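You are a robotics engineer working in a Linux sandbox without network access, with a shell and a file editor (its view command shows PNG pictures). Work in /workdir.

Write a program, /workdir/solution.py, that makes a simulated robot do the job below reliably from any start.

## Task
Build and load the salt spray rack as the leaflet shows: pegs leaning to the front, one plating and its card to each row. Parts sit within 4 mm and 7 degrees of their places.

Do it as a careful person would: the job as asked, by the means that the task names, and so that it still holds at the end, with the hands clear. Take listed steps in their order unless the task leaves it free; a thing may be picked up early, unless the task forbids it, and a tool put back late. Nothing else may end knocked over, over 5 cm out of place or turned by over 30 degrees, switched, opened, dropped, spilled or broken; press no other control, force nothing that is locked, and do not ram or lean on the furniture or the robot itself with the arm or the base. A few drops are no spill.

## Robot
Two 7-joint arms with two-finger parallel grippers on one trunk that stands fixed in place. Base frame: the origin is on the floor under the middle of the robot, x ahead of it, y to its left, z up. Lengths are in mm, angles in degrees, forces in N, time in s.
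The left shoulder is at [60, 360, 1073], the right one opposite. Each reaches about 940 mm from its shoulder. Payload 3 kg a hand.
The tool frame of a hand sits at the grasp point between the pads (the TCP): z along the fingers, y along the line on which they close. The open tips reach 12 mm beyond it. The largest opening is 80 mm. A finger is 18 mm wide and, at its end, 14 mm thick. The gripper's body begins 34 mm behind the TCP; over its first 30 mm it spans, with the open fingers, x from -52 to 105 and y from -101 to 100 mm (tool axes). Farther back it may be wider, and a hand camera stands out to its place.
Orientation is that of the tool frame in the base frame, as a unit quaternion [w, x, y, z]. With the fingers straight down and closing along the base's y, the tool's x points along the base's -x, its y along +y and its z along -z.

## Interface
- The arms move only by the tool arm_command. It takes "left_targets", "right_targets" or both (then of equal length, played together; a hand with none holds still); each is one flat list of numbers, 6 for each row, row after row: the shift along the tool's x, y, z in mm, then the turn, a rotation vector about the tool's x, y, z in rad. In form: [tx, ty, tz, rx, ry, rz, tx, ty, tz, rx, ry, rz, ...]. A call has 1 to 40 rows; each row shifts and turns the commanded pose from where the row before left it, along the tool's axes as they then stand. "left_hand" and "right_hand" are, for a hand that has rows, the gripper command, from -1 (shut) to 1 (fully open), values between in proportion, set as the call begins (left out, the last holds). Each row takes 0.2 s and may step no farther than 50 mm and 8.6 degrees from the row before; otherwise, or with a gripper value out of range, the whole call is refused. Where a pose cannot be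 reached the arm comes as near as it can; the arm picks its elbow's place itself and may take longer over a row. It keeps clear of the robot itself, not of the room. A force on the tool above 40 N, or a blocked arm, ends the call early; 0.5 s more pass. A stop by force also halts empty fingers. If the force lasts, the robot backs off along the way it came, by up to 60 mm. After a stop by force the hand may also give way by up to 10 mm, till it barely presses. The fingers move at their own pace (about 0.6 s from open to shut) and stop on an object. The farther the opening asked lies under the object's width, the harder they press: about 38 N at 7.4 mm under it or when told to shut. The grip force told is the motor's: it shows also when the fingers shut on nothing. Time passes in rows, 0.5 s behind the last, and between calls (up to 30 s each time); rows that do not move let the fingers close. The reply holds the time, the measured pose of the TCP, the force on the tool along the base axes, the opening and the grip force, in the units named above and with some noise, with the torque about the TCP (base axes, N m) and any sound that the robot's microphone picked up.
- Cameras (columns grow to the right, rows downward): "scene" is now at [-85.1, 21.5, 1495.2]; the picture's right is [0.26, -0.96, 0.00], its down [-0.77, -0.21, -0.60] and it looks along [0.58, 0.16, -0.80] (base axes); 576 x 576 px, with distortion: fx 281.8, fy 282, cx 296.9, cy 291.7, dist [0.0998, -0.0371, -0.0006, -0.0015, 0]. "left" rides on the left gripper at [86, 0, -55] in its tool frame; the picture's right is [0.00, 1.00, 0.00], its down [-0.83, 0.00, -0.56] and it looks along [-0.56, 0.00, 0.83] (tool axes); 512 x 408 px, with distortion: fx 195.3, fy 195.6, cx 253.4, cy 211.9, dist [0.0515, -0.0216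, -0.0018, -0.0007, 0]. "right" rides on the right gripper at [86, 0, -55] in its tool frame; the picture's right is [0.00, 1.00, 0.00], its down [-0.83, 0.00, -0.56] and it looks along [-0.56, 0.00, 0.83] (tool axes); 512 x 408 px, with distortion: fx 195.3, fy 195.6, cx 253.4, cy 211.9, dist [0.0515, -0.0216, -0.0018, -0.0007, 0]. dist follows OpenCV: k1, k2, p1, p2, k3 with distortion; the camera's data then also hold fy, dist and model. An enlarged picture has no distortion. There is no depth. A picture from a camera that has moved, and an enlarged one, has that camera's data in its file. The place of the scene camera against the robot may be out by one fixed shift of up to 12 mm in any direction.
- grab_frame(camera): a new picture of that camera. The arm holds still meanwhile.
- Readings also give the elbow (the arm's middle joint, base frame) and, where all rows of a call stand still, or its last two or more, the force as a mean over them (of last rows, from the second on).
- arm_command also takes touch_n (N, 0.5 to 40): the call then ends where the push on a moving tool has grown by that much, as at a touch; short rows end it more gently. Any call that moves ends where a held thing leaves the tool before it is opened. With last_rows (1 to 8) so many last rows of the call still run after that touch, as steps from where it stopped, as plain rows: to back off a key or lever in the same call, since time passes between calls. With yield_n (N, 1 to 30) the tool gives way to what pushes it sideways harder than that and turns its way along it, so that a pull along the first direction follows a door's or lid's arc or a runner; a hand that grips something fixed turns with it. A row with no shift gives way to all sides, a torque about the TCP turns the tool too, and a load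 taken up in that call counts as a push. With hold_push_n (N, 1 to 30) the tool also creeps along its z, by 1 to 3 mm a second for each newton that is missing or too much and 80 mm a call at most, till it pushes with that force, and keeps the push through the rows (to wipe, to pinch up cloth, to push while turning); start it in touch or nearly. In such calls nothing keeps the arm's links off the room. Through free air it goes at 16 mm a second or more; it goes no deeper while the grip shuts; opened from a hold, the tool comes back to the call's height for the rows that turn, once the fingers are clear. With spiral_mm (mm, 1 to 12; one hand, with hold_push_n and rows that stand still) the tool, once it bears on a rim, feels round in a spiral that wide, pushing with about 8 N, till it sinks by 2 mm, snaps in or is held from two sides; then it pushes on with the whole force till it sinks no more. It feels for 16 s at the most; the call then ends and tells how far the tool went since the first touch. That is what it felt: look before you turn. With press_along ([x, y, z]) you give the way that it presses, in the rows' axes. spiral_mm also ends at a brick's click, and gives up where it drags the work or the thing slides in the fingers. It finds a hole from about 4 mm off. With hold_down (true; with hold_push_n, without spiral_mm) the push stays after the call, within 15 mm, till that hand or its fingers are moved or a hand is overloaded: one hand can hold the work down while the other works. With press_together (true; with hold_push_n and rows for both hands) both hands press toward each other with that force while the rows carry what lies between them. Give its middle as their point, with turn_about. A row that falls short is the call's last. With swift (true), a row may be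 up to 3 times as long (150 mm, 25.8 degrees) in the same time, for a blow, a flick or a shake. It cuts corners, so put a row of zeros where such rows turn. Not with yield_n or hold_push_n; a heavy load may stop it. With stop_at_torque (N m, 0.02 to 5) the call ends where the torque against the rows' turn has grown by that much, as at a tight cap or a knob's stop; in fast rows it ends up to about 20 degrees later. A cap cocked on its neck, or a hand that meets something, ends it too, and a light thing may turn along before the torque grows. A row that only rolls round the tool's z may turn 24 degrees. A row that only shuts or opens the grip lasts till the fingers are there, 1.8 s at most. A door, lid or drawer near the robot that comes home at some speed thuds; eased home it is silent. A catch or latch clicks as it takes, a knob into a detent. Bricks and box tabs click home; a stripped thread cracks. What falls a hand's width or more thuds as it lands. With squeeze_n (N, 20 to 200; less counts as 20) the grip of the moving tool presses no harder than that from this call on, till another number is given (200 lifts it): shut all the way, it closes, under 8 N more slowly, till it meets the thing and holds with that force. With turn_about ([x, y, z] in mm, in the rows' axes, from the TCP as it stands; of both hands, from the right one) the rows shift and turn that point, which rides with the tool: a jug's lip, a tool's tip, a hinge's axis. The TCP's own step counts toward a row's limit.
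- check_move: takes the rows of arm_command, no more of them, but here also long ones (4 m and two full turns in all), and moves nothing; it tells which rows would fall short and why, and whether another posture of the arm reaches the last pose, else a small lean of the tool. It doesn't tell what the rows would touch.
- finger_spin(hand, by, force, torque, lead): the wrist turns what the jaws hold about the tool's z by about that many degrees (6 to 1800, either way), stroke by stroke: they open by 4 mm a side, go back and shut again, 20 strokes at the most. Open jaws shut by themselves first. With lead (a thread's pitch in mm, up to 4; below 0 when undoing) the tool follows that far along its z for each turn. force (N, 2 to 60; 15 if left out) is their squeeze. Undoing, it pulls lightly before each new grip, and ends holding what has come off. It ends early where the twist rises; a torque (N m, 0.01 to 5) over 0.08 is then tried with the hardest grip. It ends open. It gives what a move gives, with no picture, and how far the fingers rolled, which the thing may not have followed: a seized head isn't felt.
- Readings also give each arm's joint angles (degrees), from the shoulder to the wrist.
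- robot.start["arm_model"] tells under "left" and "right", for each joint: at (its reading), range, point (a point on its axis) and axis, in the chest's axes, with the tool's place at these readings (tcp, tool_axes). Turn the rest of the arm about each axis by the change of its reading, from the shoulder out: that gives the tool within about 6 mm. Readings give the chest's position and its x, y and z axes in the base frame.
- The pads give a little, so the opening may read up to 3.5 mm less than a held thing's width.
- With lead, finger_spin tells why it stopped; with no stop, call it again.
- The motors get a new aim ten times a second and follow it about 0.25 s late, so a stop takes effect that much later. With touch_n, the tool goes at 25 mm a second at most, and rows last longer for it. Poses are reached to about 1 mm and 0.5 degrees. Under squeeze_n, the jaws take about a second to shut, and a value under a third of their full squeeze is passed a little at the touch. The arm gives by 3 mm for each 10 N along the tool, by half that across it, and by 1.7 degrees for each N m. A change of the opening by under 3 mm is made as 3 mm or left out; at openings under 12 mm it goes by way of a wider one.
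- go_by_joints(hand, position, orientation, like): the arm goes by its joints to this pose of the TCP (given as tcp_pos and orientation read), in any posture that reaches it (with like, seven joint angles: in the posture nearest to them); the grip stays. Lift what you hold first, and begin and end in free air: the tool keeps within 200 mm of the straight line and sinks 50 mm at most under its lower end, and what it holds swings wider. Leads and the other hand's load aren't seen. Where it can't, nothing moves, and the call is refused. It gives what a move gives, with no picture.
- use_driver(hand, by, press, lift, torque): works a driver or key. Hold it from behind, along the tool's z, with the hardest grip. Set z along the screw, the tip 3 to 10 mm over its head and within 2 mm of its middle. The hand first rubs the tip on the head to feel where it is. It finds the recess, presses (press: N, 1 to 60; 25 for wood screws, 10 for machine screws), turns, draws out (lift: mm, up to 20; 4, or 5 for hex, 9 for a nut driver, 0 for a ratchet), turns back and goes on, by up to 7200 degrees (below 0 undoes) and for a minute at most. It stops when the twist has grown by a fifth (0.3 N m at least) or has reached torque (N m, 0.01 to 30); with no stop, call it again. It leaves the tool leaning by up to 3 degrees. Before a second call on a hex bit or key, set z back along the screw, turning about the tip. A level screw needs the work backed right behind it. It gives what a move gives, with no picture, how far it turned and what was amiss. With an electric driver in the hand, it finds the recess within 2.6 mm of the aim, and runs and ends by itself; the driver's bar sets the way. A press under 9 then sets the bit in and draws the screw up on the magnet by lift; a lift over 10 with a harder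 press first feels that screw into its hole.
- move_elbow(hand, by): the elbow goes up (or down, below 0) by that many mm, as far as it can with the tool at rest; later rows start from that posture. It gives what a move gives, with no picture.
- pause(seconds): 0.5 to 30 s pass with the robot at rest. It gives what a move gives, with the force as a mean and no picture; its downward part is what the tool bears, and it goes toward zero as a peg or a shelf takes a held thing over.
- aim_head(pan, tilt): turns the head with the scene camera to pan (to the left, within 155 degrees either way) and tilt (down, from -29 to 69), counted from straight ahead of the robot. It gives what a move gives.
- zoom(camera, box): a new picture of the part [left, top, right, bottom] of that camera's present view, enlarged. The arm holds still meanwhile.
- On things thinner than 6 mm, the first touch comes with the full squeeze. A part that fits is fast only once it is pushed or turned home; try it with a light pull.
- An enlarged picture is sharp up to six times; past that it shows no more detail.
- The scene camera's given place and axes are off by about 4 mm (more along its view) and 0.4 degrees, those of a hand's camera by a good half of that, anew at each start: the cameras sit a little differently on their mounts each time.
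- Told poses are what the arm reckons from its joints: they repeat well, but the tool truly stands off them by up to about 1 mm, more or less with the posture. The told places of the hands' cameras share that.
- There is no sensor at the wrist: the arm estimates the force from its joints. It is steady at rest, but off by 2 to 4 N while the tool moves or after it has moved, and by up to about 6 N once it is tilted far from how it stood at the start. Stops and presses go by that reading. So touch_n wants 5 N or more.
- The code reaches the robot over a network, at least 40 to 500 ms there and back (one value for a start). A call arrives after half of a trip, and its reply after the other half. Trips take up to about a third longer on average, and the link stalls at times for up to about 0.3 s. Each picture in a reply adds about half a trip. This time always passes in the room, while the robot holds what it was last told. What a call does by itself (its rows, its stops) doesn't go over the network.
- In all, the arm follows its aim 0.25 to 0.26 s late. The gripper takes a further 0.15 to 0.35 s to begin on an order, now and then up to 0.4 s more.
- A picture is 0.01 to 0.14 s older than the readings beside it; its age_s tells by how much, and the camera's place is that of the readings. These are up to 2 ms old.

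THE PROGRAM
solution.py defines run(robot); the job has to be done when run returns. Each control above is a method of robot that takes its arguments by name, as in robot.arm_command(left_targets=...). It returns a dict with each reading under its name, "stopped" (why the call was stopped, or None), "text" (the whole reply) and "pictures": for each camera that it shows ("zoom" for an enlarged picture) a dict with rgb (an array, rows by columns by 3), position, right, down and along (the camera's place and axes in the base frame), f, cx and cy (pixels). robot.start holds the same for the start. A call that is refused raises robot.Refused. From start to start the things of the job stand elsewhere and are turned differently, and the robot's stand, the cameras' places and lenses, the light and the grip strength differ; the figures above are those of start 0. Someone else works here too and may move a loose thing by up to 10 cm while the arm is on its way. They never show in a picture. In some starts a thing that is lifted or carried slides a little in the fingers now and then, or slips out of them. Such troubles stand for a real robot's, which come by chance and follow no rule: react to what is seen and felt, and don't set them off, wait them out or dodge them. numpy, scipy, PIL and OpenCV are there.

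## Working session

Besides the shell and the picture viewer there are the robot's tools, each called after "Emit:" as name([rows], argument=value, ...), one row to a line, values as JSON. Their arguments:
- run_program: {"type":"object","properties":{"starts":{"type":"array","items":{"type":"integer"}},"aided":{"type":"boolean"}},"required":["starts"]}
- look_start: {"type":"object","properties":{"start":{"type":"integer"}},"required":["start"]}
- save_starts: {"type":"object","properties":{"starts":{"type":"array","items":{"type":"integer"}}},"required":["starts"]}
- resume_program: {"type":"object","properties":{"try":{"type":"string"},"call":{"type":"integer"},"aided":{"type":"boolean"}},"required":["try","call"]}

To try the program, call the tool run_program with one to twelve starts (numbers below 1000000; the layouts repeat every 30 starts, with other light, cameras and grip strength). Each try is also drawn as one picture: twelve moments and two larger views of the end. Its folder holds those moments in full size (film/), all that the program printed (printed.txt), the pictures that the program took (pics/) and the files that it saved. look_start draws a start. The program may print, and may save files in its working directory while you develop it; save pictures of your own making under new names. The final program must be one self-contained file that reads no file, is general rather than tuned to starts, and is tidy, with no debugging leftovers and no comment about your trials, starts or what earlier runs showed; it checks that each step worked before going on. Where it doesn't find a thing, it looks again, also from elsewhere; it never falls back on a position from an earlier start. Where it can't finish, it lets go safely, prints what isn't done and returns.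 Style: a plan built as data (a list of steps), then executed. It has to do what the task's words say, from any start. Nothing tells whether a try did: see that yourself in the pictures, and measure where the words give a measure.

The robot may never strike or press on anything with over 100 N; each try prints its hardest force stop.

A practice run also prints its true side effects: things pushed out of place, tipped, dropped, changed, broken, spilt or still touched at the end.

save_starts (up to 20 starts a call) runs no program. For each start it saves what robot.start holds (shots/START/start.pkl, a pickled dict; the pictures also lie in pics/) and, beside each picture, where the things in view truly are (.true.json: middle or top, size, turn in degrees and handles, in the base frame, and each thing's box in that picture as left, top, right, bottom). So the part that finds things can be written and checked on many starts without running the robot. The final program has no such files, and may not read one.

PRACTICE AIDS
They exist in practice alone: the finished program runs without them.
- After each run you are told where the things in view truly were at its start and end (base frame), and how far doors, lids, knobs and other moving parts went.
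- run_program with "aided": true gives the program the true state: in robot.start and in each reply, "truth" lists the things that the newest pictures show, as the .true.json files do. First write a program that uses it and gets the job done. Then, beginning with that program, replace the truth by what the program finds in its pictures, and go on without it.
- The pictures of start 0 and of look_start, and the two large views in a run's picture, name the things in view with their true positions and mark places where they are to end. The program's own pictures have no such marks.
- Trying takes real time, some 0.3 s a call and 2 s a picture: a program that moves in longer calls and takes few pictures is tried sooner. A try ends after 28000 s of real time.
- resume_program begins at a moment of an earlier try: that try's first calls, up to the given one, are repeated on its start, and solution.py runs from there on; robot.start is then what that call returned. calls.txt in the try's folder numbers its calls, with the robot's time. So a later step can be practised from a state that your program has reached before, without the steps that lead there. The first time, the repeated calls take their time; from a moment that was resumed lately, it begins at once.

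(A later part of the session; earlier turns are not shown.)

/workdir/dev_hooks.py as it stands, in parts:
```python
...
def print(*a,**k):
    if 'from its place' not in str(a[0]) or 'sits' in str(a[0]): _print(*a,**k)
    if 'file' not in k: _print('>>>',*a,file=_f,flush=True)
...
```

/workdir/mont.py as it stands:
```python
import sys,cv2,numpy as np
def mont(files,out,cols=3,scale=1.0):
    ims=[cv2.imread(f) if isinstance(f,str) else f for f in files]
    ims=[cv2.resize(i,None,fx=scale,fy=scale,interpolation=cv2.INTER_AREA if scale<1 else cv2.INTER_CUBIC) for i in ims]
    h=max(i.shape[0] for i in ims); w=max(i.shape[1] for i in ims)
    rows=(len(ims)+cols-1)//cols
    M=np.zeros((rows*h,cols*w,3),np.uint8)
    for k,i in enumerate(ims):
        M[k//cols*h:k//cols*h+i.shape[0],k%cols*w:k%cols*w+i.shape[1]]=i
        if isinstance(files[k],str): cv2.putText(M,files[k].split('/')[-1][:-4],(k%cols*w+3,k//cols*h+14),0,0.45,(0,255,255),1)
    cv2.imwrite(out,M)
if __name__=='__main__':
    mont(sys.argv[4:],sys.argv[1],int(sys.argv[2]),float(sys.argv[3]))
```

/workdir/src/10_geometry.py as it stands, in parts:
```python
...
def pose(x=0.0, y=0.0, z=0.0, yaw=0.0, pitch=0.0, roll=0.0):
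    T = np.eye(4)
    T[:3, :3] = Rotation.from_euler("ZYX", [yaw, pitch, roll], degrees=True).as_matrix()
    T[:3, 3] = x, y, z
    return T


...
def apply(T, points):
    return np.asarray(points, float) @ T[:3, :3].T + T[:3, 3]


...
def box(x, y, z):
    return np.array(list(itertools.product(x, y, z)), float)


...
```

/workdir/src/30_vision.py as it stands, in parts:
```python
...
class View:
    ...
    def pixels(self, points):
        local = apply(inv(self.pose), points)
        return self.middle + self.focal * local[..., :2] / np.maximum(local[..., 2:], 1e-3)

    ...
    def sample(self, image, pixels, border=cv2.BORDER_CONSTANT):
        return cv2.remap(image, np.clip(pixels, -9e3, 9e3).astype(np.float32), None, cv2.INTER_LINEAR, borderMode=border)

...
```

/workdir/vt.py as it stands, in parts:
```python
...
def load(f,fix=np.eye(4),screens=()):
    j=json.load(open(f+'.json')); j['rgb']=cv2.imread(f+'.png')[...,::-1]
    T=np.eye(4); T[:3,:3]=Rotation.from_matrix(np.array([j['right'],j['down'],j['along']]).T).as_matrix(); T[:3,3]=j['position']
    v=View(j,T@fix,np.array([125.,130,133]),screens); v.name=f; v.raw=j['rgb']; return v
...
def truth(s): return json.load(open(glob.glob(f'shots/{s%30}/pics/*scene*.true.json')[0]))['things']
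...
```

```bash
cd /workdir && cat src/60_job.py
```

```text
# ---------------------------------------------------------------- choosing grasps and places

def cheapest(options, extra, count):
    """The cheapest options, which begin with a cost, once a further cost that is slow to reckon has been added."""
    ranked = []
    for cost, *option in sorted(options, key=lambda o: o[0])[:500]:
        if len(ranked) >= count and cost > ranked[count - 1][0]:
            break
        ranked.append((cost + extra(*option), *option))
        ranked.sort(key=lambda o: o[0])
    return ranked[:count]


def way_out(place, tool):
    """The way in which the hand comes to a part and leaves it: upward, or along the part's axis if that is near it."""
    up = place[:3, 2] * np.sign(place[2, 2]) if abs(place[2, 2]) > 0.9 else np.array([0.0, 0.0, 1.0])
    return unit(up - (up @ tool[:3, 1]) * tool[:3, 1])


@dataclass(eq=False)
class Reach:
    """A grasp on a part at some place."""
    place: np.ndarray
    grasp: Grasp
    part: Part = None
    cramp: float = None

    def __post_init__(self):
        self.tool = self.place @ self.grasp.pose
        self.slant = (tilt(self.tool) / 25) ** 2

    def raised(self, height):
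        return pose(*height * way_out(self.place, self.tool)) @ self.tool


class Planner:
    """Weighs grasps and places by the room that they leave the hand and the reach that they ask of the arm."""
    STEEPEST, AFFORDABLE = 66.0, 45.0

    def __init__(self, bench):
        self.bench = bench
        self.mishaps = []

    def reaches(self, kind, grasp, place, part=None):
        found = [Reach(place @ symmetry, grasp, part) for symmetry in kind.symmetries]
        return [reach for reach in found if tilt(reach.tool) < self.STEEPEST]

    def cramp(self, reach, ignoring=()):
        """A cost for how little room the open hand has at the grasp and on its way there, and for mishaps with it."""
        if reach.cramp is None:
            bench, solid = self.bench, hand_solid(round(reach.grasp.width + 7))
            hand, stopped, above = (Body(solid, reach.raised(height)) for height in (0, reach.grasp.slack, 35))
            room = min(12, 4 * bench.top.clearance(stopped, 3) + 4, 4 * reach.part.clearance(hand, 3) + 2 if reach.part else 12)
            for thing in [*bench.shoulders, *bench.things(reach.part, *ignoring)]:
                is_ground = thing.solid in (TRAY, STAND, BASE)
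                clearance = min(body.clearance(thing, 12) for body in (stopped if is_ground else hand, above))
                room = min(room, 3 * clearance + 3 if is_ground else clearance)
            failures = sum(away < 8 and turn < 12 for away, turn in (gap(reach.tool, tool) for tool in self.mishaps))
            reach.cramp = ((12 - room) / 4) ** 2 + 10 * max(0, 1 - room) + 8 * failures
        return reach.cramp

    def effort(self, arm, reach, before):
        """A cost for bringing the tool to a grasp from where it was before."""
        spins = [arm.spin_and_tilt(tool)[0] for tool in (before, reach.tool)]
        return arm.strain(reach.tool) + reach.slant + gap(before, reach.tool)[0] / 200 + abs(spins[1] - spins[0]) / 120

    def first_in_reach(self, ranked, limit):
        for cost, arm, take, *put in ranked:
            if cost < limit:
                self.bench.call_on(arm)
                if arm.can_reach([T for reach in (take, *put) for T in (reach.raised(60), reach.tool, reach.raised(60))]):
                    return arm, take, *put
        return None

    def to_seat(self, parts, goal):
        """The arm and the grasps, at one of the parts and at the goal, of the best way to put it in; None if there is none."""
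        kind, options = parts[0].kind, []
        for grasp in kind.grasps:
            takes = [take for part in parts for take in self.reaches(kind, grasp, part.pose, part)]
            puts = self.reaches(kind, grasp, goal)
            for arm in self.bench.arms:
                first, second = ([(self.effort(arm, r, arm.pose), arm.spin_and_tilt(r.tool)[0], r) for r in reaches] for reaches in (takes, puts))
                options += [(grasp.cost + a + b + abs(s - t) / 90 + np.linalg.norm(take.tool[:3, 3] - put.tool[:3, 3]) / 150, arm, take, put)
                            for (a, s, take), (b, t, put) in itertools.product(first, second)]
        return self.first_in_reach(cheapest(options, lambda arm, take, put: self.cramp(take) + self.cramp(put), 10), self.AFFORDABLE)

    def to_take(self, parts, grasps):
        """The arm and the grasp of the best way to take one of the parts; None if there is none."""
        options = [(grasp.cost + self.detour(part.kind, grasp) + self.effort(arm, take, arm.pose), arm, take)
                   for part, grasp, arm in itertools.product(parts, grasps, self.bench.arms)
                   for take in self.reaches(part.kind, grasp, part.pose, part)]
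        return self.first_in_reach(cheapest(options, lambda arm, take: self.cramp(take), 10), 1.5 * self.AFFORDABLE)

    def in_the_way(self, parts):
        """The loose parts that keep the hand from the best grasp on one of the parts."""
        kind, others = parts[0].kind, [other for other in self.bench.loose if other not in parts]
        options = [(self.promise(kind, take), take) for part in parts for take in self.all_reaches(kind, part.pose, part)]
        for _, take in cheapest(options, lambda take: self.cramp(take, others), 1):
            hand = Body(hand_solid(round(take.grasp.width + 7)), take.tool)
            return [other for other in others if hand.clearance(other, 3) < 3]
        return []

    def all_reaches(self, kind, place, part=None):
        return [reach for grasp in kind.grasps + kind.rough_grasps for reach in self.reaches(kind, grasp, place, part)]

    def promise(self, kind, take):
        """A cost for a grasp that is still to come, with whichever arm suits it."""
        return take.grasp.cost + take.slant + self.detour(kind, take.grasp) + min(arm.strain(take.tool) for arm in self.bench.arms)

    @functools.cache
    def detour(self, kind, grasp):
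        """A cost for the setting down that a grasp needs before the part can be put in."""
        return 0 if grasp in kind.grasps else min((cost for cost, *_ in self.stances(kind, grasp)), default=np.inf)

    def stances(self, kind, grasp):
        """The ways to set a part down over the origin from that grasp, best first: a cost, the grasp, and how the part will rest."""
        found, hand = [], hand_solid(round(grasp.width + 7))

        def lowered(place):
            body = Body(kind.solid, place)
            return pose(*-body.centre[:2], -body.corners[:, 2].min()) @ place
        for rest, lean, symmetry in itertools.product(kind.rests, both_ways((0, kind.lean)), kind.symmetries):
            reach = Reach(lowered(rest @ symmetry @ grasp.pose @ pose(pitch=lean) @ inv(grasp.pose)), grasp)
            if tilt(reach.tool) < self.STEEPEST:
                room = self.bench.top.clearance(Body(hand, pose(500, 0, BENCH) @ reach.tool), 8)
                if room > -1.5:
                    cost = (kind.wobble if rest is kind.rests[0] else 25) + abs(lean) / 6 + reach.slant + (8 - room) / 2
                    found.append((cost, reach, lowered(rest @ symmetry)))
        return sorted(found, key=lambda f: f[0])

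    def to_bench(self, arm):
        """The grasp at the best free place for what the arm holds: one from which it can be taken up well again."""
        bench, kind = self.bench, arm.part.kind
        _, stance, rest = [*self.stances(kind, Grasp(inv(arm.hold), arm.grasp.width, slack=arm.grasp.slack)), *self.stances(kind, arm.grasp)][0]
        outline = apply(rest, kind.solid.points[::len(kind.solid.points) // 60 + 1])
        spots = box(*(np.arange(low + 30, high - 20, 24) for low, high in bench.area), (0,))[:, :2]
        distance_to_edge, options = bench.level_ground(), []
        rooms = {yaw: distance_to_edge(spots[:, None] + apply(pose(yaw=yaw), outline)[:, :2]).min(1) for yaw in range(0, 360, 30)}
        for n in np.flatnonzero(np.max([*rooms.values()], axis=0) > 8):
            ground, z = bench.ground_under(*spots[n])
            if ground is None or ground.solid in (TRAY, BASE):
                cost = sum(np.linalg.norm(spots[n] - body.centre[:2]) for body in (arm.held, bench.rack["base"])) / 100
                cost += max(0, bench.area[0][0] + 90 - spots[n, 0]) / 10 - 4 * (kind is NUTS and ground is not None and ground.solid is TRAY)
                for yaw in (yaw for yaw in rooms if rooms[yaw][n] > 8):
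                    there = pose(*spots[n], z, yaw)
                    put = Reach(there @ stance.place, stance.grasp)
                    options.append((cost + max(0, 35 - rooms[yaw][n]) / 4 + self.effort(arm, put, arm.pose), put, there @ rest))

        def next_grasp(place):
            takes = [(self.promise(kind, take), take) for take in self.all_reaches(kind, place)]
            return min((cost for cost, _ in cheapest(takes, self.cramp, 1)), default=np.inf)

        def crowding(put, _):
            return self.cramp(put) + 100 * (min(Body(kind.solid, pose(z=3) @ put.place).clearance(thing, 1) for thing in bench.things()) < 1)
        roomy = cheapest(options, crowding, 150)
        ranked = cheapest(roomy, lambda put, place: next_grasp(place), 10)
        choice = self.first_in_reach([(cost, arm, put) for cost, put, _ in ranked], 3 * self.AFFORDABLE)
        if choice is None:
            raise Setback("there is no free place on the bench")
        return choice[1]

    def stand_shift(self, card, group, home, enough):
        """The small slide of the stand, first in the group, that gives one of its cards the most room; None if it has enough."""
        bench, stand, distance_to_edge = self.bench, group[0], self.bench.level_ground(*self.bench.things())

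        def tightness(move):
            takes = [(take.grasp.cost + take.slant, take) for grasp in CARDS.grasps for take in self.reaches(CARDS, grasp, move @ card.pose)]
            return cheapest(takes, lambda take: self.cramp(take, group), 1)[0][0]

        def is_free(body):
            return all(body.clearance(thing, 3) >= 3 for thing in bench.things(*group)) and distance_to_edge(body.corners[:, :2]).min() > 0
        present = tightness(pose())
        if present < enough:
            return None
        shifts = [(x, y) for x in range(0, -41, -10) for y in range(0, -41, -10) if np.hypot(x, y) < 42]
        places = [pose(x, y) @ home @ pose(yaw=yaw) for x, y in shifts for yaw in (-11, 0, 11, 22)]
        moves = [(np.dot(gap(stand.pose, place), (1 / 30, 1 / 18)), place @ inv(stand.pose)) for place in places if is_free(Body(STAND, place))]
        for cost, move in cheapest(moves, tightness, 1):
            return move if cost < present - 1 else None
        return None


# ---------------------------------------------------------------- the job

class Job:
    APPROACH, LIFT, HOVER = 65.0, 35.0, 8.0
    ATTEMPTS, ROUNDS = 7, 2
    OFF, TURNED = 3.2, 5.5
    SLIDES = ((0.15, 0.15, 0.15, 0.2, 0.2, 0.2), (0.2, 0.15, 5, 0.2, 1, 0.2), (0.2, 0.3, 5, 3, 4, 4),
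              (4, 0.15, 5, 0.2, 6, 0.2), (4, 1, 5, 4, 8, 8))

    def __init__(self, robot):
        self.bench = Bench(robot)
        self.planner = Planner(self.bench)
        self.setbacks = Setback, robot.Refused
        self.arm = self.bench.arms[0]
        self.symmetry = self.stand_home = self.spot = None
        self.least, self.fumbles = 0.7, 0

    def goal(self, step):
        return self.bench.rack[step.guides[0]].pose @ step.seat

    def mishap(self, tool, what):
        self.planner.mishaps.append(tool)
        return Setback(what)

    # -- taking

    def sight(self, part, shift, share):
        view = self.arm.look(padded([part], 2 * shift + 4))
        if not self.bench.confirm(part, view, shift, self.least - 0.1 * part.askew, share):
            self.bench.loose.remove(part)
            raise Setback("the part is not where it was seen")

    def seize(self, arm, take):
        """Closes the fingers on a loose part; returns its pose in the tool's frame."""
        self.arm, part, grasp = arm, take.part, take.grasp
        part.pose, self.spot = take.place, part.centre
        self.bench.travel(arm, take.raised(self.APPROACH))
        arm.grip(grasp.width + 7)
        self.sight(part, 3.0, 0.25)
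        take = Reach(part.pose, grasp)
        if arm.feel([take.raised(self.APPROACH - 15), take.tool]) and gap(arm.pose, take.tool)[0] > 3 + grasp.slack:
            raise self.mishap(take.tool, "the hand touched something on its way down")
        self.sight(part, 1.0, 0.0)
        if gap(part.pose @ grasp.pose, arm.pose)[0] > 1.8:
            arm.feel([part.pose @ grasp.pose])
        offset = untwist(inv(part.pose @ grasp.pose) @ arm.pose)
        arm.grip(grasp.width - grasp.pinch)
        if not -3.5 < arm.opening - grasp.width < 1.2:
            arm.grip(grasp.width + 7)
            self.bench.loose.remove(part)
            raise self.mishap(take.tool, "the fingers did not close on the part")
        return inv(grasp.pose @ twist(offset * [1, 0, 1, 0, 1, 0]))

    def take(self, arm, take):
        hold = self.seize(arm, take)
        self.bench.loose.remove(take.part)
        arm.part, arm.grasp, arm.hold, self.fumbles = take.part, take.grasp, hold, 0
        self.lift(way_out(take.place, arm.pose))

    def lift(self, up):
        """Lifts the held part; near an edge of the bench, it is drawn inward as soon as it is free."""
        arm, (front, back) = self.arm, self.bench.area[0]
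        x, straight = arm.held.centre[0], pose(*self.LIFT * up) @ arm.pose
        top = pose(np.clip(front + 70 - x, 0, 20) - np.clip(x - back + 120, 0, 35)) @ straight
        for free in (pose(*height * up) @ arm.pose for height in (4, 10, 16, 22)):
            if gap(top, straight)[0] > 5 and all(self.bench.room(arm.bodies(T), 3) > 2 for T in arm.between(free, top, step=3)):
                return arm.go([free, top])
        arm.go([straight])

    def check_hold(self):
        """Looks whether the part has slid in the fingers, and takes the simplest slide that explains the picture."""
        arm = self.arm
        view = arm.look(padded([arm.held], 8))
        fits = [fit([arm.held], [view], arm.pose, spread) for spread in self.SLIDES]
        best = max(fits, key=lambda f: f.support - 0.06 * fits.index(f))
        if best.support < self.least - 0.2:
            raise Setback("the part does not lie in the fingers as it did")
        arm.hold = inv(arm.pose) @ best.move @ arm.held.pose

    def release(self, way):
        arm = self.arm
        arm.part = None
        arm.grip(arm.grasp.width + 6)
        arm.go([pose(*50 * way) @ arm.pose])

    # -- making room

    def set_down(self):
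        """Lowers the held part onto a free place until it touches, lets go and looks how it lies."""
        arm = self.arm
        with contextlib.suppress(Setback):
            self.check_hold()
        put = self.planner.to_bench(arm)
        self.bench.travel(arm, pose(z=self.LIFT) @ put.tool)
        self.spot = put.tool[:3, 3]
        arm.feel([pose(z=-12) @ put.tool], step=3, force=7)
        body = arm.held
        self.release(way_out(pose(), arm.pose))
        self.bench.review(body.centre, body.span, Bench.LIKELY)

    def move_aside(self, parts):
        """Takes one of the parts to a free place and stands it up there if it can; failing that, a neighbour that hems it in."""
        choice = self.planner.to_take(parts, parts[0].kind.grasps + parts[0].kind.rough_grasps)
        for other in () if choice else self.planner.in_the_way(parts):
            choice = choice or self.planner.to_take([other], other.kind.grasps + other.kind.rough_grasps)
        if choice is None:
            self.spot = parts[0].centre
            self.bench.loose.remove(parts[0])
            raise Setback("no grasp has room and reach")
        self.take(*choice)
        self.set_down()

    def free_card(self, card):
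        """Slides the stand a little, by one of its cards, as long as that card has too little room for the hand."""
        bench, stand = self.bench, self.bench.fixtures.get("stand")
        cards = [part for part in bench.loose if stand and part.kind is CARDS and stand.surrounds(part.pose[:3, 3], 0) and part.pose[2, 2] > 0.98]
        for enough in (5, 10, 10) if card in cards else ():
            self.stand_home = stand.pose if self.stand_home is None else self.stand_home
            move = self.planner.stand_shift(card, [stand, *cards], self.stand_home, enough)
            choice = None if move is None else self.planner.to_take(cards, CARDS.grasps)
            if not choice:
                return
            self.seize(*choice)
            self.drag_stand(move, [stand, *cards], choice[1].grasp)

    def drag_stand(self, move, group, grasp):
        """Moves the hand that grips a card in the stand, lets go and looks where the stand has come to."""
        bench, arm, start = self.bench, self.arm, self.arm.pose
        arm.feel([move @ start], step=3)
        for body in group:
            body.pose = level(arm.pose @ inv(start), start[:3, 3]) @ body.pose
        arm.grip(grasp.width + 7)
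        arm.go([pose(z=self.APPROACH) @ arm.pose])
        view = arm.look(padded(group, 15))
        result = fit(group, [view], pose(*start[:3, 3]), (3, 3, 1, 0.2, 0.2, 5), bench.things(*group))
        for body in group:
            body.pose = level(result.move, start[:3, 3]) @ body.pose

    # -- putting in

    def aim(self, step, shift):
        """The seat as the hand's camera shows it."""
        bench, arm = self.bench, self.arm
        self.check_hold()
        guides = [bench.rack[name] for name in step.guides]
        goal = self.goal(step) @ self.symmetry
        view = arm.look(padded([Body(step.kind.solid, goal)], 45))
        result = fit(guides, [view], pose(*goal[:3, 3]), (shift, shift, 1.0, 0.2, 0.2, shift / 3), [*bench.things(*guides), arm.held])
        if result.support < self.least - 0.1:
            raise Setback("the rack is not where it was seen")
        bench.shift_rack(level(result.move, goal[:3, 3]))
        return result.move @ goal

    def insert(self, step):
        bench, arm, hover = self.bench, self.arm, step.kind.depth + self.HOVER
        outward = inv(self.symmetry)[:3, 2]

        def over(seat, height):
            return seat @ pose(*height * outward) @ inv(arm.hold)
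        bench.travel(arm, over(self.goal(step) @ self.symmetry, hover + 30))
        self.spot = self.goal(step)[:3, 3]
        seat = self.aim(step, 2.0)
        if arm.feel([over(seat, hover + 20), over(seat, hover)]):
            raise self.mishap(over(seat, 0), "the part touched something over its seat")
        for force in (12, 20):
            seat = self.aim(step, 0.8)
            arm.feel([over(seat, hover - 4), over(seat, -1.0)], step=2.5, force=force)
            if (inv(seat) @ arm.held.pose)[:3, 3] @ outward < 2.0:
                break
            arm.feel([over(seat, hover)], force=25)
        else:
            raise self.mishap(over(seat, 0), "the part does not go home")
        bench.rack[step.name] = Part(step.kind.solid, self.goal(step) @ self.symmetry, step.colour, step.kind)
        self.release(seat[:3, :3] @ outward)

    def measure(self, arm, step, part):
        """The part as a fresh look shows it against its guides; None if it is not near its seat."""
        bench = self.bench
        guides = [bench.rack[name] for name in step.guides]
        view = arm.look(padded([part], 40))
        rack = fit(guides, [view], pose(*part.centre), (1, 1, 1, 0.2, 0.2, 0.3), [part, *bench.things(*guides)])
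        seen = part.moved(rack.move)
        own = fit([seen], [view], pose(*seen.centre), (1.2, 1.2, 1.2, *[80 / part.solid.size] * 3), bench.things())
        seen = seen.moved(own.move)
        if own.support < 0.45 or view.colour_share(seen, part.colour, bench.things()) < 0.2:
            return None
        return Part(part.solid, inv(rack.move) @ seen.pose, part.colour, part.kind, askew=True)

    def verify(self, step, arm):
        """Makes sure that a step's part is home, by a second look from elsewhere if the first leaves doubt."""
        bench = self.bench
        expected = bench.rack.pop(step.name)
        places = [Body(expected.solid, self.goal(step) @ symmetry) for symmetry in step.kind.symmetries]
        for again in (False, True):
            if again:
                bench.rack[step.name] = expected
                arm = bench.overlook(expected.centre, 30)
                del bench.rack[step.name]
            part = self.measure(arm, step, expected)
            if part:
                off, turned = np.linalg.norm(places[0].centre - part.centre), min(gap(place.pose, part.pose)[1] for place in places)
                if off < self.OFF and turned < self.TURNED:
                    bench.rack[step.name] = expected
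                    print(f"{step.name}: {off:.1f} mm and {turned:.1f} degrees from its place")
                    return
        if part:
            bench.loose.append(part)
            raise Setback(f"the part sits {off:.1f} mm and {turned:.1f} degrees from its place")
        raise Setback("the part is not at its place")

    # -- the steps

    def fetch(self, step):
        """Takes up a part for the step, with a grasp that can put it in."""
        seated = Body(step.kind.solid, self.goal(step))
        for _ in range(5):
            parts = [part for part in self.bench.loose if part.kind is step.kind and part.colour == step.colour]
            if not parts:
                raise Setback("no such part is in sight")
            blocking = [part for part in self.bench.loose if part.centre[2] > BENCH + 25 and part.clearance(seated, 14) < 14][:1]
            choice = None
            if set(blocking) <= set(parts):
                self.free_card(parts[0])
                choice = self.planner.to_seat(blocking or parts, seated.pose)
            if choice:
                arm, take, put = choice
                self.symmetry = inv(seated.pose) @ put.place
                return self.take(arm, take)
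            self.move_aside(blocking or parts)
        raise Setback("the part cannot be brought into a pose to be put in")

    def recover(self, step):
        """Draws the hand out of whatever went wrong and looks at what has changed there, then farther and farther round."""
        arm, bench = self.arm, self.bench
        tip = arm.pose[:3, 3]
        if bench.room(arm.bodies(arm.pose), 20) < 20:
            arm.feel([pose(z=40) @ arm.pose], step=15, force=25)
        if arm.part:
            self.fumbles += 1
            return self.set_down() if self.symmetry is None or self.fumbles > 2 else bench.find_rack()
        seated = Part(step.kind.solid, self.goal(step), step.colour, step.kind)
        if bench.missing(step.kind, step.colour) > 0 and self.spot is not None:
            if np.linalg.norm(self.spot - seated.centre) < 60:
                bench.rack[step.name] = seated
                with contextlib.suppress(Setback):
                    return self.verify(step, bench.overlook(seated.centre, 30))
            bench.review(self.spot, seated.span + 50)
            if bench.missing(step.kind, step.colour) > 0:
                bench.review((self.spot + tip) / 2, 200)
        if bench.missing(step.kind, step.colour) > 0:
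            bench.take_stock(min(Bench.SURE, self.least))

    def see_through(self, step):
        searches, self.spot = 0, None
        for attempt in range(self.ATTEMPTS):
            self.least = 0.7 - 0.03 * attempt
            try:
                if attempt:
                    self.recover(step)
                    searches += self.bench.missing(step.kind, step.colour) > 0
                if step.name not in self.bench.rack:
                    if not self.arm.part:
                        self.symmetry = None
                        self.fetch(step)
                    self.insert(step)
                    self.verify(step, self.arm)
                return
            except self.setbacks as setback:
                print(f"{step.name}: {setback}")
            if searches >= 2:
                break
        self.empty_hand()

    def empty_hand(self):
        for _ in range(3):
            with contextlib.suppress(*self.setbacks):
                if self.arm.part:
                    self.set_down()

    def prepare(self):
        """Finds the base and the parts, with the head turned another way each time that this fails."""
        for pan in (None, 0, 30, -25):
            try:
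                if pan is not None:
                    self.bench.turn_head(pan)
                self.bench.survey()
                return self.bench.take_stock()
            except self.setbacks as setback:
                print(f"looking over the bench: {setback}")
        self.bench.rack.clear()

    def inspect(self):
        """Looks once more at the load, and strikes from the rack what is no longer home."""
        steps = [step for step in PLAN if step.kind in (NUTS, CARDS) and step.name in self.bench.rack]
        for guides, row in itertools.groupby(sorted(steps, key=lambda step: step.guides), key=lambda step: step.guides):
            with contextlib.suppress(*self.setbacks):
                self.arm = self.bench.overlook(self.bench.rack[guides[0]].centre, 70)
                for step in row:
                    self.verify(step, self.arm)

    def run(self):
        rack = self.bench.rack
        self.prepare()
        for _ in range(self.ROUNDS):
            for step in PLAN:
                if step.name not in rack and all(name in rack for name in step.guides) and not self.arm.part:
                    self.see_through(step)
            self.inspect()
            if all(step.name in rack for step in PLAN):
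                break
        self.empty_hand()
        for arm in self.bench.arms:
            with contextlib.suppress(*self.setbacks):
                self.bench.park(arm)
        undone = [step.name for step in PLAN if step.name not in rack]
        print("Not done: " + ", ".join(undone) if undone else "The rack is built and loaded.")


def run(robot):
    Job(robot).run()
```

```bash
cd /workdir && cat dev_hooks.py drop_hooks.py build.sh lg.sh ed.py vt.py t11.py hl.py t9.py
```

```text
# ======== dev hooks
import time as _t, inspect as _i, json as _j, traceback as _tb
np.set_printoptions(precision=1, suppress=True, linewidth=200)
_T0=_t.time(); _N=[0]; _LOG=[]
def _e(T): return np.r_[T[:3,3],Rotation.from_matrix(T[:3,:3]).as_euler('ZYX',degrees=True)]
def _u(T): v=untwist(T); return np.r_[v[:3],np.degrees(v[3:])]
_NAMES={id(BASE):'base',id(END):'end',id(BAR):'bar',id(NUT):'nut',id(CARD):'card',id(STAND):'stand',id(LEAFLET):'leaflet',id(TRAY):'tray'}
_f=open('log.txt','w')
def _p(*a): print(*a,file=_f,flush=True)
_print=print
def print(*a,**k):
    if 'from its place' not in str(a[0]) or 'sits' in str(a[0]): _print(*a,**k)
    if 'file' not in k: _print('>>>',*a,file=_f,flush=True)
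_fit=fit
def fit(bodies,views,frame,spread,screens=()):
    r=_fit(bodies,views,frame,spread,screens)
    st=[s.function for s in _i.stack(0)[1:4]]
    if 'detect' in st or 'find_base' in st or 'hunt' in st: return r
    _N[0]+=1; v=views[-1]
    _p(f'  fit#{_N[0]}',st[2] if st[0]=='settle' else st[1] if st[0][0]=='<' else st[0],_NAMES.get(id(bodies[0].solid),'pads'),_u(inv(frame)@r.move@frame),f'sup {r.support:.2f} f {v.focal:.0f}')
    im=np.ascontiguousarray(np.clip(v.rgb[...,::-1]*1.2,0,255).astype(np.uint8))
    try:
        for q in v.pixels(Edges(v,[b.moved(r.move) for b in bodies],screens).points): cv2.circle(im,tuple(np.round(q*16).astype(int)),12,(0,0,255),-1,cv2.LINE_AA,4)
    except Exception: pass
    cv2.imwrite(f'f{_N[0]:03d}.jpg',im,[cv2.IMWRITE_JPEG_QUALITY,80])
    return r
_detect=detect
def detect(views,solid,colour,*a,**k):
    t=_t.time(); r=_detect(views,solid,colour,*a,**k)
    _p('  detect',_NAMES.get(id(solid)),colour,len(views),[f'{q:.2f}{_e(b.pose)}' for q,b in r],f'{_t.time()-t:.1f}s'); return r
_follow=Arm.follow
def follow(self,poses,opening=None,**o):
    try: return _follow(self,poses,opening,**o)
    finally:
        r=self.reading; s=self.side; st=[x.function for x in _i.stack(0)[1:4]]
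        _p(f"{r['time']:.0f}s",s[0],'/'.join(st[::-1]),len(poses),self.pose[:3,3],'err',_u(inv(poses[-1])@self.pose),'w',r[s+'_width'],r[s+'_gripper_force'],'F',r[s+'_contact_force'],'q',np.round(r[s+'_joint angles']).astype(int).tolist(),(r['stopped'] or '')[:110],*[f'{k}={r[k]}' for k in r if 'sound' in k or 'hear' in k])
Arm.follow=follow
_cs=View.colour_share
def cs(self,body,colour,screens=()):
    r=_cs(self,body,colour,screens)
    if _i.stack(0)[1].function in('confirm','measure'): _p('  colour',colour,f'{r:.2f}')
    return r
View.colour_share=cs
import pickle as _pk
_TRUTH=[None]
def _dump(o):
    class P(_pk.Pickler):
        def persistent_id(self,x):
            if isinstance(x,(Solid,Kind)):
                for k,v in globals().items():
                    if v is x: return k
        def reducer_override(self,x):
            if isinstance(x,(Solid,Body,View)): return dict,((('_class',type(x).__name__),*((k,v.astype(np.float16) if k=='rgb' else {} if k=='likenesses' else v) for k,v in x.__dict__.items())),)
            return NotImplemented
    with open(f'h{_N[0]:03d}.pkl','wb') as f: P(f).dump(o)
_hunt=hunt
def hunt(views,area,kind,colour,count,known):
    t=_t.time(); r=_hunt(views,area,kind,colour,count,known); _N[0]+=1
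    _p(f'  hunt#{_N[0]}',_NAMES.get(id(kind.solid)),colour,[f'{q:.2f}{"A" if b.askew else ""}{np.r_[b.centre,_e(b.pose)[3:]]}' for q,b in r],f'{_t.time()-t:.1f}s')
    word={'white':'bar' if kind is BARS else 'end'}.get(colour,colour)
    tr=[(x['centre'],x['yaw'],x['tilt']) for x in _TRUTH[0] or [] if word in x['name'] and not any(np.linalg.norm(k.centre-x['centre'])<6 for k in known)]
    if tr: _p('    truth',tr)
    ims=[]
    for v in views:
        im=np.ascontiguousarray(np.clip(v.rgb[...,::-1]*1.2,0,255).astype(np.uint8))
        for q,b in r:
            for u in v.pixels(Edges(v,[b],known).points): cv2.circle(im,tuple(np.round(u*16).astype(int)),9,(0,0,255),-1,cv2.LINE_AA,4)
        ims.append(im)
    cv2.imwrite(f'f{_N[0]:03d}.jpg',np.hstack(ims),[cv2.IMWRITE_JPEG_QUALITY,85]); _dump((views,area,kind,colour,count,known,tr))
    return r
def _timed(cls,name,show):
    old=getattr(cls,name)
    def new(self,*a):
        t=_t.time(); r=old(self,*a); _p('  ',name,show(r) if r is not None else None,f'{_t.time()-t:.1f}s'); return r
    setattr(cls,name,new)
_R=lambda r:f'{_e(r.tool)} tilt {tilt(r.tool):.0f} w {r.grasp.width:.1f} cramp {r.cramp:.1f}'
_timed(Planner,'to_seat',lambda r:f'{r[0].side} {_R(r[1])} -> {_R(r[2])}'); _timed(Planner,'to_take',lambda r:f'{r[0].side} {_R(r[1])}')
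_timed(Planner,'to_bench',_R); _timed(Planner,'stand_shift',_e)
_cheap=cheapest
def cheapest(o,e,c):
    r=_cheap(o,e,c)
    if c>1: _p('   costs',np.array([x[0] for x in r[:5]]))
    return r
def _wrap(name):
    old=getattr(Arm,name)
    def new(self,*a):
        r0=self.reading; old(self,*a); r=self.reading; s=self.side
        if r is not r0: _p(f"{r['time']:.0f}s",s[0],name,self.pose[:3,3],'elbow',r0[s+'_elbow'],r[s+'_elbow'],'q',np.round(r[s+'_joint angles']).astype(int).tolist(),(r['stopped'] or '')[:110])
    setattr(Arm,name,new)
_wrap('raise_elbow'); _wrap('unwind')
_can=Arm.can_reach
def can(self,stations):
    reply=self.robot.check_move(**self.rows(self.pose,self.through(stations,step=300,turn=45)))
    ok=not any("would fall short" in key for key in reply)
    if not ok: _p('  check_move',self.side,reply['text'][:300].replace('\n',' '))
    return ok
Arm.can_reach=can
_run=run
def run(robot):
    if 'truth' in robot.start:
        z=robot.zoom
        class W:
            def __getattr__(s,k): return getattr(R0,k)
            def zoom(s,**k):
                r=z(**k); _TRUTH[0]=r.get('truth',_TRUTH[0]); return r
        R0=robot; robot=W()
    try: _run(robot)
    except Exception: _p(_tb.format_exc()); _print(_tb.format_exc()[-300:])
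    _print('real %.0f s'%(_t.time()-_T0))

# ======== practice drops
_PROB={id(END):.3,id(BAR):.25,id(NUT):.25,id(CARD):.7}; _RNG=[None]; _LAST=[None]
_go=Arm.go
def go(self,stations):
    if _RNG[0] is None: _RNG[0]=np.random.default_rng(int(self.robot.start['left_tcp_pos'][0]*10))
    g=_RNG[0]; st=[x.function for x in _i.stack(0)[1:3]]
    if self.part and st[0]=='lift':
        _LAST[0]=None
        if not getattr(Arm,'_done',{}).get((id(self.part.solid),self.part.colour,len(_J[0].bench.rack))) and g.random()<_PROB[id(self.part.solid)]:
            Arm._done={**getattr(Arm,'_done',{}),(id(self.part.solid),self.part.colour,len(_J[0].bench.rack)):1}
            if g.random()<.8:
                _go(self,stations); big=self.part.solid.size>100
                T=self.pose@pose(pitch=g.uniform(-1,1)*(8 if big else 15)+(0 if big else g.choice([-25,25])),roll=g.choice([-1,1])*g.uniform(8,14)*(big or self.part.solid is NUT))
                if self.part.solid is END and (T@self.hold@pose(z=50))[0,3]<(T@self.hold)[0,3]: T=self.pose@inv(inv(self.pose)@T)
                T=T if _J[0].bench.room(self.bodies(pose(z=10)@T),3)>2 else self.pose
                self.part=None; self.follow(self.through([pose(z=10)@T])); self.grip(self.opening+25); _p('   DROP lift')
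                raise Setback('practice drop')
            _LAST[0]=g.uniform(.1,.5)
    if self.part and st[0]=='travel' and _LAST[0]:
        P=self.through(stations,step=20); k=max(1,int(len(P)*_LAST[0])); _LAST[0]=None
        self.follow(P[:k]); self.part=None; self.follow(P[k:k+4] or [self.pose],self.opening+25); _p('   DROP carry')
        raise Setback('practice drop')
    _go(self,stations)
Arm.go=go
_J=[None]; _ji=Job.__init__
def ji(self,r): _ji(self,r); _J[0]=self
Job.__init__=ji
#!/bin/bash
cd /workdir
if [ "$1" = final ]; then cat src/*.py > solution.py; else cat src/*.py dev_hooks.py > solution.py; fi
python3 -m py_compile solution.py && wc -l solution.py
#!/bin/bash
# lg.sh run from to : compact log
sed -n "$2,$3p" runs/$1/log.txt | grep -v -E "check_hold|  colour|/grip " | sed -E 's/ q \[[^]]*\]//; s/ err \[[^]]*\]//; s/ F \[[^]]*\]//; s/  +/ /g; s/stopped in row/STOP/; s/; the command.*//' | cut -c1-${4:-170}
def sub(path,old,new):
    s=open(path).read(); assert s.count(old)==1,(path,old,s.count(old)); open(path,'w').write(s.replace(old,new))
def cut(path,a,b,new):
    s=open(path).read(); i=s.index(a); j=s.index(b,i); open(path,'w').write(s[:i]+new+s[j:])
G,P,PL,V,A,B,J=('src/'+n for n in ('10_geometry.py','20_parts.py','25_plan.py','30_vision.py','40_arm.py','50_bench.py','60_job.py'))
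import glob,json,time,pickle,sys
exec(''.join(open(f).read() for f in sorted(glob.glob('src/[123]*.py'))))
from mont import mont
np.set_printoptions(precision=2,suppress=True,linewidth=170)
def load(f,fix=np.eye(4),screens=()):
    j=json.load(open(f+'.json')); j['rgb']=cv2.imread(f+'.png')[...,::-1]
    T=np.eye(4); T[:3,:3]=Rotation.from_matrix(np.array([j['right'],j['down'],j['along']]).T).as_matrix(); T[:3,3]=j['position']
    v=View(j,T@fix,np.array([125.,130,133]),screens); v.name=f; v.raw=j['rgb']; return v
def zooms(run): return [f[:-4] for f in sorted(glob.glob(f'runs/{run}/pics/*zoom.png'))]
def draw(v,bodies,screens=(),k=1.2,gain=1.0):
    im=cv2.resize(np.clip(v.raw[...,::-1]*gain,0,255).astype(np.uint8),None,fx=k,fy=k,interpolation=cv2.INTER_CUBIC)
    if bodies:
        e=Edges(v,bodies,screens)
        for p in v.pixels(e.points): cv2.circle(im,tuple(np.round(((p+.5)*k-.5)*16).astype(int)),14,(0,0,255),-1,cv2.LINE_AA,4)
    return im
def truth(s): return json.load(open(glob.glob(f'shots/{s%30}/pics/*scene*.true.json')[0]))['things']
def eul(T): return np.r_[T[:3,3],Rotation.from_matrix(T[:3,:3]).as_euler('ZYX',degrees=True)]
def QP(p,q):
    T=np.eye(4); T[:3,:3]=Rotation.from_quat([*q[1:],q[0]]).as_matrix(); T[:3,3]=p; return T
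exec(open('vt.py').read())
def feat(c):
    r,g,b=np.moveaxis(np.log(np.asarray(c,float)+4),-1,0); return np.stack([(r+g+b)/3,r-b,g-(r+b)/2],-1)
rows=[];ims=[]
for s in [*range(30),*range(900,960)]:
    v=load(f'shots/{s}/pics/000_scene'); t=truth(s)[0]; assert 'base' in t['name']
    B=pose(*t['centre'][:2],772,t['yaw']); px=v.pixels(apply(B,box(np.arange(-80,81,8),np.arange(-50,71,8),(0,))))
    c=np.median(v.sample(v.rgb,px[None])[0],0)
    f=feat(v.rgb.reshape(-1,3)); ok=(v.rgb.max(2).ravel()<245)
    m=np.median(f[ok],0); br=f[ok&(f[:,0]>np.percentile(f[ok,0],75))]; dk=f[f[:,0]<np.percentile(f[:,0],30)]
    rows.append(np.r_[s,feat(c),m,np.median(br,0),np.median(dk,0)])
    if s in(13,900,905,911,917,923,931,940,947,953,957,959): ims.append(cv2.resize(v.raw[...,::-1],(288,288)))
R=np.array(rows); np.save('/tmp/R.npy',R)
print('base feat min/max',R[:,1:4].min(0),R[:,1:4].max(0),'default',feat([120,126,129]))
for n,k in(('median',4),('bright',7),('dark',10)):
    d=R[:,1:4]-R[:,k:k+3]; print(n,np.median(d,0),d.std(0),d.min(0),d.max(0))
print(R[np.argsort(R[:,2])][[0,1,2,3,-8,-7,-6,-5,-4,-3,-2,-1]][:,:4])
mont(ims,'/tmp/m.png',4)
# loads a hunt dump
import pickle,glob,sys
__name__='x'
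exec(''.join(open(f).read() for f in sorted(glob.glob('src/*.py'))))
np.set_printoptions(precision=2,suppress=True,linewidth=200)
def _fix(o):
    if isinstance(o,dict) and '_class' in o:
        c=globals()[o['_class']]; x=c.__new__(c); x.__dict__.update({k:_fix(v) for k,v in o.items() if k!='_class'})
        if c is View: x.rgb=x.rgb.astype(np.float32)
        return x
    if isinstance(o,(list,tuple)): return type(o)(_fix(v) for v in o)
    return o
def load(p):
    class U(pickle.Unpickler):
        def persistent_load(s,k): return globals()[k]
    return _fix(U(open(p,'rb')).load())
exec(open('hl.py').read())
import time
for f in sys.argv[1:]:
    views,area,kind,colour,count,known,tr=load(f)
    for extra in ([],resting((8,0,55))):
        k=Kind(**{**kind.__dict__,'rests':kind.rests+extra}); t=time.time()
        r=hunt(views,area,k,colour,count,known)
        print(f,len(extra),[(round(q,2),p.askew,p.centre,round(angle_between(p.pose[:3,2],(0,0,1)))) for q,p in r],round(time.time()-t,1))
```

```bash
cd /workdir && ls runs | tail -12; for s in 1 5 13 20 25 27; do echo "== $s"; grep -v "mm and .* degrees from its place$" runs/025_start$s/printed.txt | grep -v "^ " | head -40; done
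```

```text
022_start25
022_start3
022_start4
023_start12
023_start18
024_start18
025_start1
025_start13
025_start20
025_start25
025_start27
025_start5
== 1
right end: practice drop
gold nut 1: the part is not where it was seen
gold nut 3: practice drop
gold nut 4: the part is not where it was seen
gold nut 4: practice drop
silver nut 4: practice drop
green card: practice drop
red card: practice drop
blue card: practice drop
blue card: the part is not where it was seen
blue card: the part is not where it was seen
blue card: the part is not where it was seen
The rack is built and loaded.
real 1213 s
== 5
black nut 4: practice drop
gold nut 3: practice drop
silver nut 1: practice drop
silver nut 2: the part is not where it was seen
silver nut 2: the part is not where it was seen
silver nut 2: the part is not where it was seen
silver nut 2: the part is not where it was seen
silver nut 2: the part is not where it was seen
silver nut 2: the part is not where it was seen
silver nut 2: the part is not where it was seen
red card: practice drop
red card: the part is not where it was seen
red card: the part is not where it was seen
red card: the part is not where it was seen
red card: the part is not where it was seen
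blue card: practice drop
blue card: the part is not where it was seen
silver nut 2: no such part is in sight
silver nut 2: the part is not where it was seen
Not done: black nut 1
real 1876 s
== 13
looking over the bench: the base is not in sight
looking over the bench: the base is not in sight
looking over the bench: the base is not in sight
looking over the bench: the base is not in sight
Not done: right end, left end, front bar, middle bar, back bar, black nut 1, black nut 2, black nut 3, black nut 4, gold nut 1, gold nut 2, gold nut 3, gold nut 4, silver nut 1, silver nut 2, silver nut 3, silver nut 4, green card, red card, blue card
real 18 s
== 20
front bar: practice drop
back bar: the part is not where it was seen
back bar: practice drop
back bar: the hand touched something on its way down
back bar: the hand touched something on its way down
back bar: the hand touched something on its way down
back bar: the hand touched something on its way down
back bar: the hand touched something on its way down
red card: practice drop
blue card: practice drop
blue card: the part is not where it was seen
ur)
KeyError: ''

real 781 s
== 25
middle bar: practice drop
black nut 1: practice drop
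black nut 4: the part is not where it was seen
black nut 4: the part slipped out of the fingers
silver nut 2: practice drop
silver nut 3: the part slipped out of the fingers
silver nut 4: the part slipped out of the fingers
silver nut 4: the part slipped out of the fingers
green card: practice drop
green card: the part is not where it was seen
green card: the part is not where it was seen
green card: the part is not where it was seen
blue card: practice drop
The rack is built and loaded.
real 1504 s
== 27
left end: the part slipped out of the fingers
front bar: practice drop
black nut 2: practice drop
black nut 4: the part is not where it was seen
black nut 4: practice drop
gold nut 1: practice drop
gold nut 2: the part is not where it was seen
gold nut 4: practice drop
green card: practice drop
green card: the part is not where it was seen
green card: the part is not where it was seen
green card: the part is not where it was seen
green card: the part is not where it was seen
green card: the part is not where it was seen
red card: practice drop
red card: the part is not where it was seen
red card: the fingers did not close on the part
red card: the hand touched something on its way down
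The rack is built and loaded.
real 1459 s
```

```bash
cd /workdir && cat > t12.py <<'EOF'
exec(open('vt.py').read())
rows=[]
for s in [*range(30),*range(900,960)]:
    v=load(f'shots/{s}/pics/000_scene'); t=truth(s)[0]
    B=pose(*t['centre'][:2],772,t['yaw']); px=v.pixels(apply(B,box(np.arange(-80,81,8),np.arange(-50,71,8),(0,))))
    c=np.log(np.median(v.sample(v.rgb,px[None])[0],0)+4)
    L=np.log(v.raw.reshape(-1,3)+4.); b=L.mean(1); cast=np.median(L-b[:,None],0)
    rows.append(np.r_[c-c.mean()-cast, c.mean()-np.percentile(b,[10,20,30,40,50,60,70,80,90]), c.mean()-b.mean()])
R=np.array(rows); print(R.mean(0)); print(R.std(0)); print(R.min(0)); print(R.max(0))
EOF
python3 t12.py
```

```text
[-0.04 -0.    0.04  0.92  0.78  0.59  0.33  0.01 -0.2  -0.46 -0.58 -0.72  0.09]
[0.   0.   0.01 0.05 0.06 0.07 0.11 0.11 0.12 0.15 0.08 0.08 0.07]
[-0.05 -0.01  0.03  0.75  0.62  0.41  0.02 -0.23 -0.52 -0.71 -0.81 -0.98 -0.08]
[-0.03  0.    0.06  1.04  0.91  0.78  0.57  0.27  0.02 -0.1  -0.31 -0.52  0.25]
```

```bash
cd /workdir && grep -n ">>>" runs/025_start5/log.txt | sed -n 1,80p | cut -c1-120
```

```text
72:>>> right end: 0.2 mm and 0.1 degrees from its place
108:>>> left end: 0.6 mm and 0.2 degrees from its place
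142:>>> front bar: 1.1 mm and 0.3 degrees from its place
182:>>> middle bar: 0.6 mm and 0.0 degrees from its place
213:>>> back bar: 0.4 mm and 0.2 degrees from its place
247:>>> black nut 1: 1.3 mm and 0.4 degrees from its place
279:>>> black nut 2: 2.3 mm and 0.4 degrees from its place
310:>>> black nut 3: 2.0 mm and 0.3 degrees from its place
324:>>> black nut 4: practice drop
408:>>> black nut 4: 1.2 mm and 0.4 degrees from its place
439:>>> gold nut 1: 1.1 mm and 0.4 degrees from its place
470:>>> gold nut 2: 1.4 mm and 0.4 degrees from its place
484:>>> gold nut 3: practice drop
532:>>> gold nut 3: 0.7 mm and 0.7 degrees from its place
598:>>> gold nut 4: 1.5 mm and 0.7 degrees from its place
613:>>> silver nut 1: practice drop
677:>>> silver nut 1: 0.4 mm and 0.8 degrees from its place
682:>>> silver nut 2: the part is not where it was seen
714:>>> silver nut 2: the part is not where it was seen
744:>>> silver nut 2: the part is not where it was seen
774:>>> silver nut 2: the part is not where it was seen
804:>>> silver nut 2: the part is not where it was seen
835:>>> silver nut 2: the part is not where it was seen
866:>>> silver nut 2: the part is not where it was seen
897:>>> silver nut 3: 1.5 mm and 0.3 degrees from its place
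928:>>> silver nut 4: 1.1 mm and 1.3 degrees from its place
975:>>> green card: 0.4 mm and 0.4 degrees from its place
1004:>>> red card: practice drop
1029:>>> red card: the part is not where it was seen
1056:>>> red card: the part is not where it was seen
1081:>>> red card: the part is not where it was seen
1100:>>> red card: the part is not where it was seen
1176:>>> red card: 0.3 mm and 0.5 degrees from its place
1191:>>> blue card: practice drop
1206:>>> blue card: the part is not where it was seen
1282:>>> blue card: 0.8 mm and 0.8 degrees from its place
1290:>>> black nut 1: 1.1 mm and 0.2 degrees from its place
1294:>>> black nut 2: 1.0 mm and 0.5 degrees from its place
1298:>>> black nut 3: 1.0 mm and 0.6 degrees from its place
1302:>>> black nut 4: 0.9 mm and 2.1 degrees from its place
1306:>>> green card: 0.3 mm and 0.3 degrees from its place
1311:>>> silver nut 1: 0.9 mm and 1.5 degrees from its place
1315:>>> silver nut 3: 0.4 mm and 0.4 degrees from its place
1319:>>> silver nut 4: 0.7 mm and 0.7 degrees from its place
1323:>>> blue card: 0.3 mm and 0.2 degrees from its place
1328:>>> gold nut 1: 0.8 mm and 0.5 degrees from its place
1332:>>> gold nut 2: 1.1 mm and 0.3 degrees from its place
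1336:>>> gold nut 3: 0.4 mm and 1.1 degrees from its place
1340:>>> gold nut 4: 1.2 mm and 0.1 degrees from its place
1344:>>> red card: 0.4 mm and 0.3 degrees from its place
1345:>>> silver nut 2: no such part is in sight
1355:>>> silver nut 2: the part is not where it was seen
1430:>>> silver nut 2: 2.2 mm and 0.5 degrees from its place
1444:>>> silver nut 1: 1.2 mm and 0.2 degrees from its place
1448:>>> silver nut 2: 0.9 mm and 0.3 degrees from its place
1452:>>> silver nut 3: 0.9 mm and 0.5 degrees from its place
1456:>>> silver nut 4: 0.7 mm and 0.6 degrees from its place
1460:>>> blue card: 0.5 mm and 0.5 degrees from its place
1466:>>> gold nut 1: 0.3 mm and 0.7 degrees from its place
1470:>>> gold nut 2: 0.5 mm and 0.8 degrees from its place
1474:>>> gold nut 3: 0.4 mm and 0.8 degrees from its place
1478:>>> gold nut 4: 0.8 mm and 0.7 degrees from its place
1482:>>> red card: 0.7 mm and 0.8 degrees from its place
1484:>>> Not done: black nut 1
```

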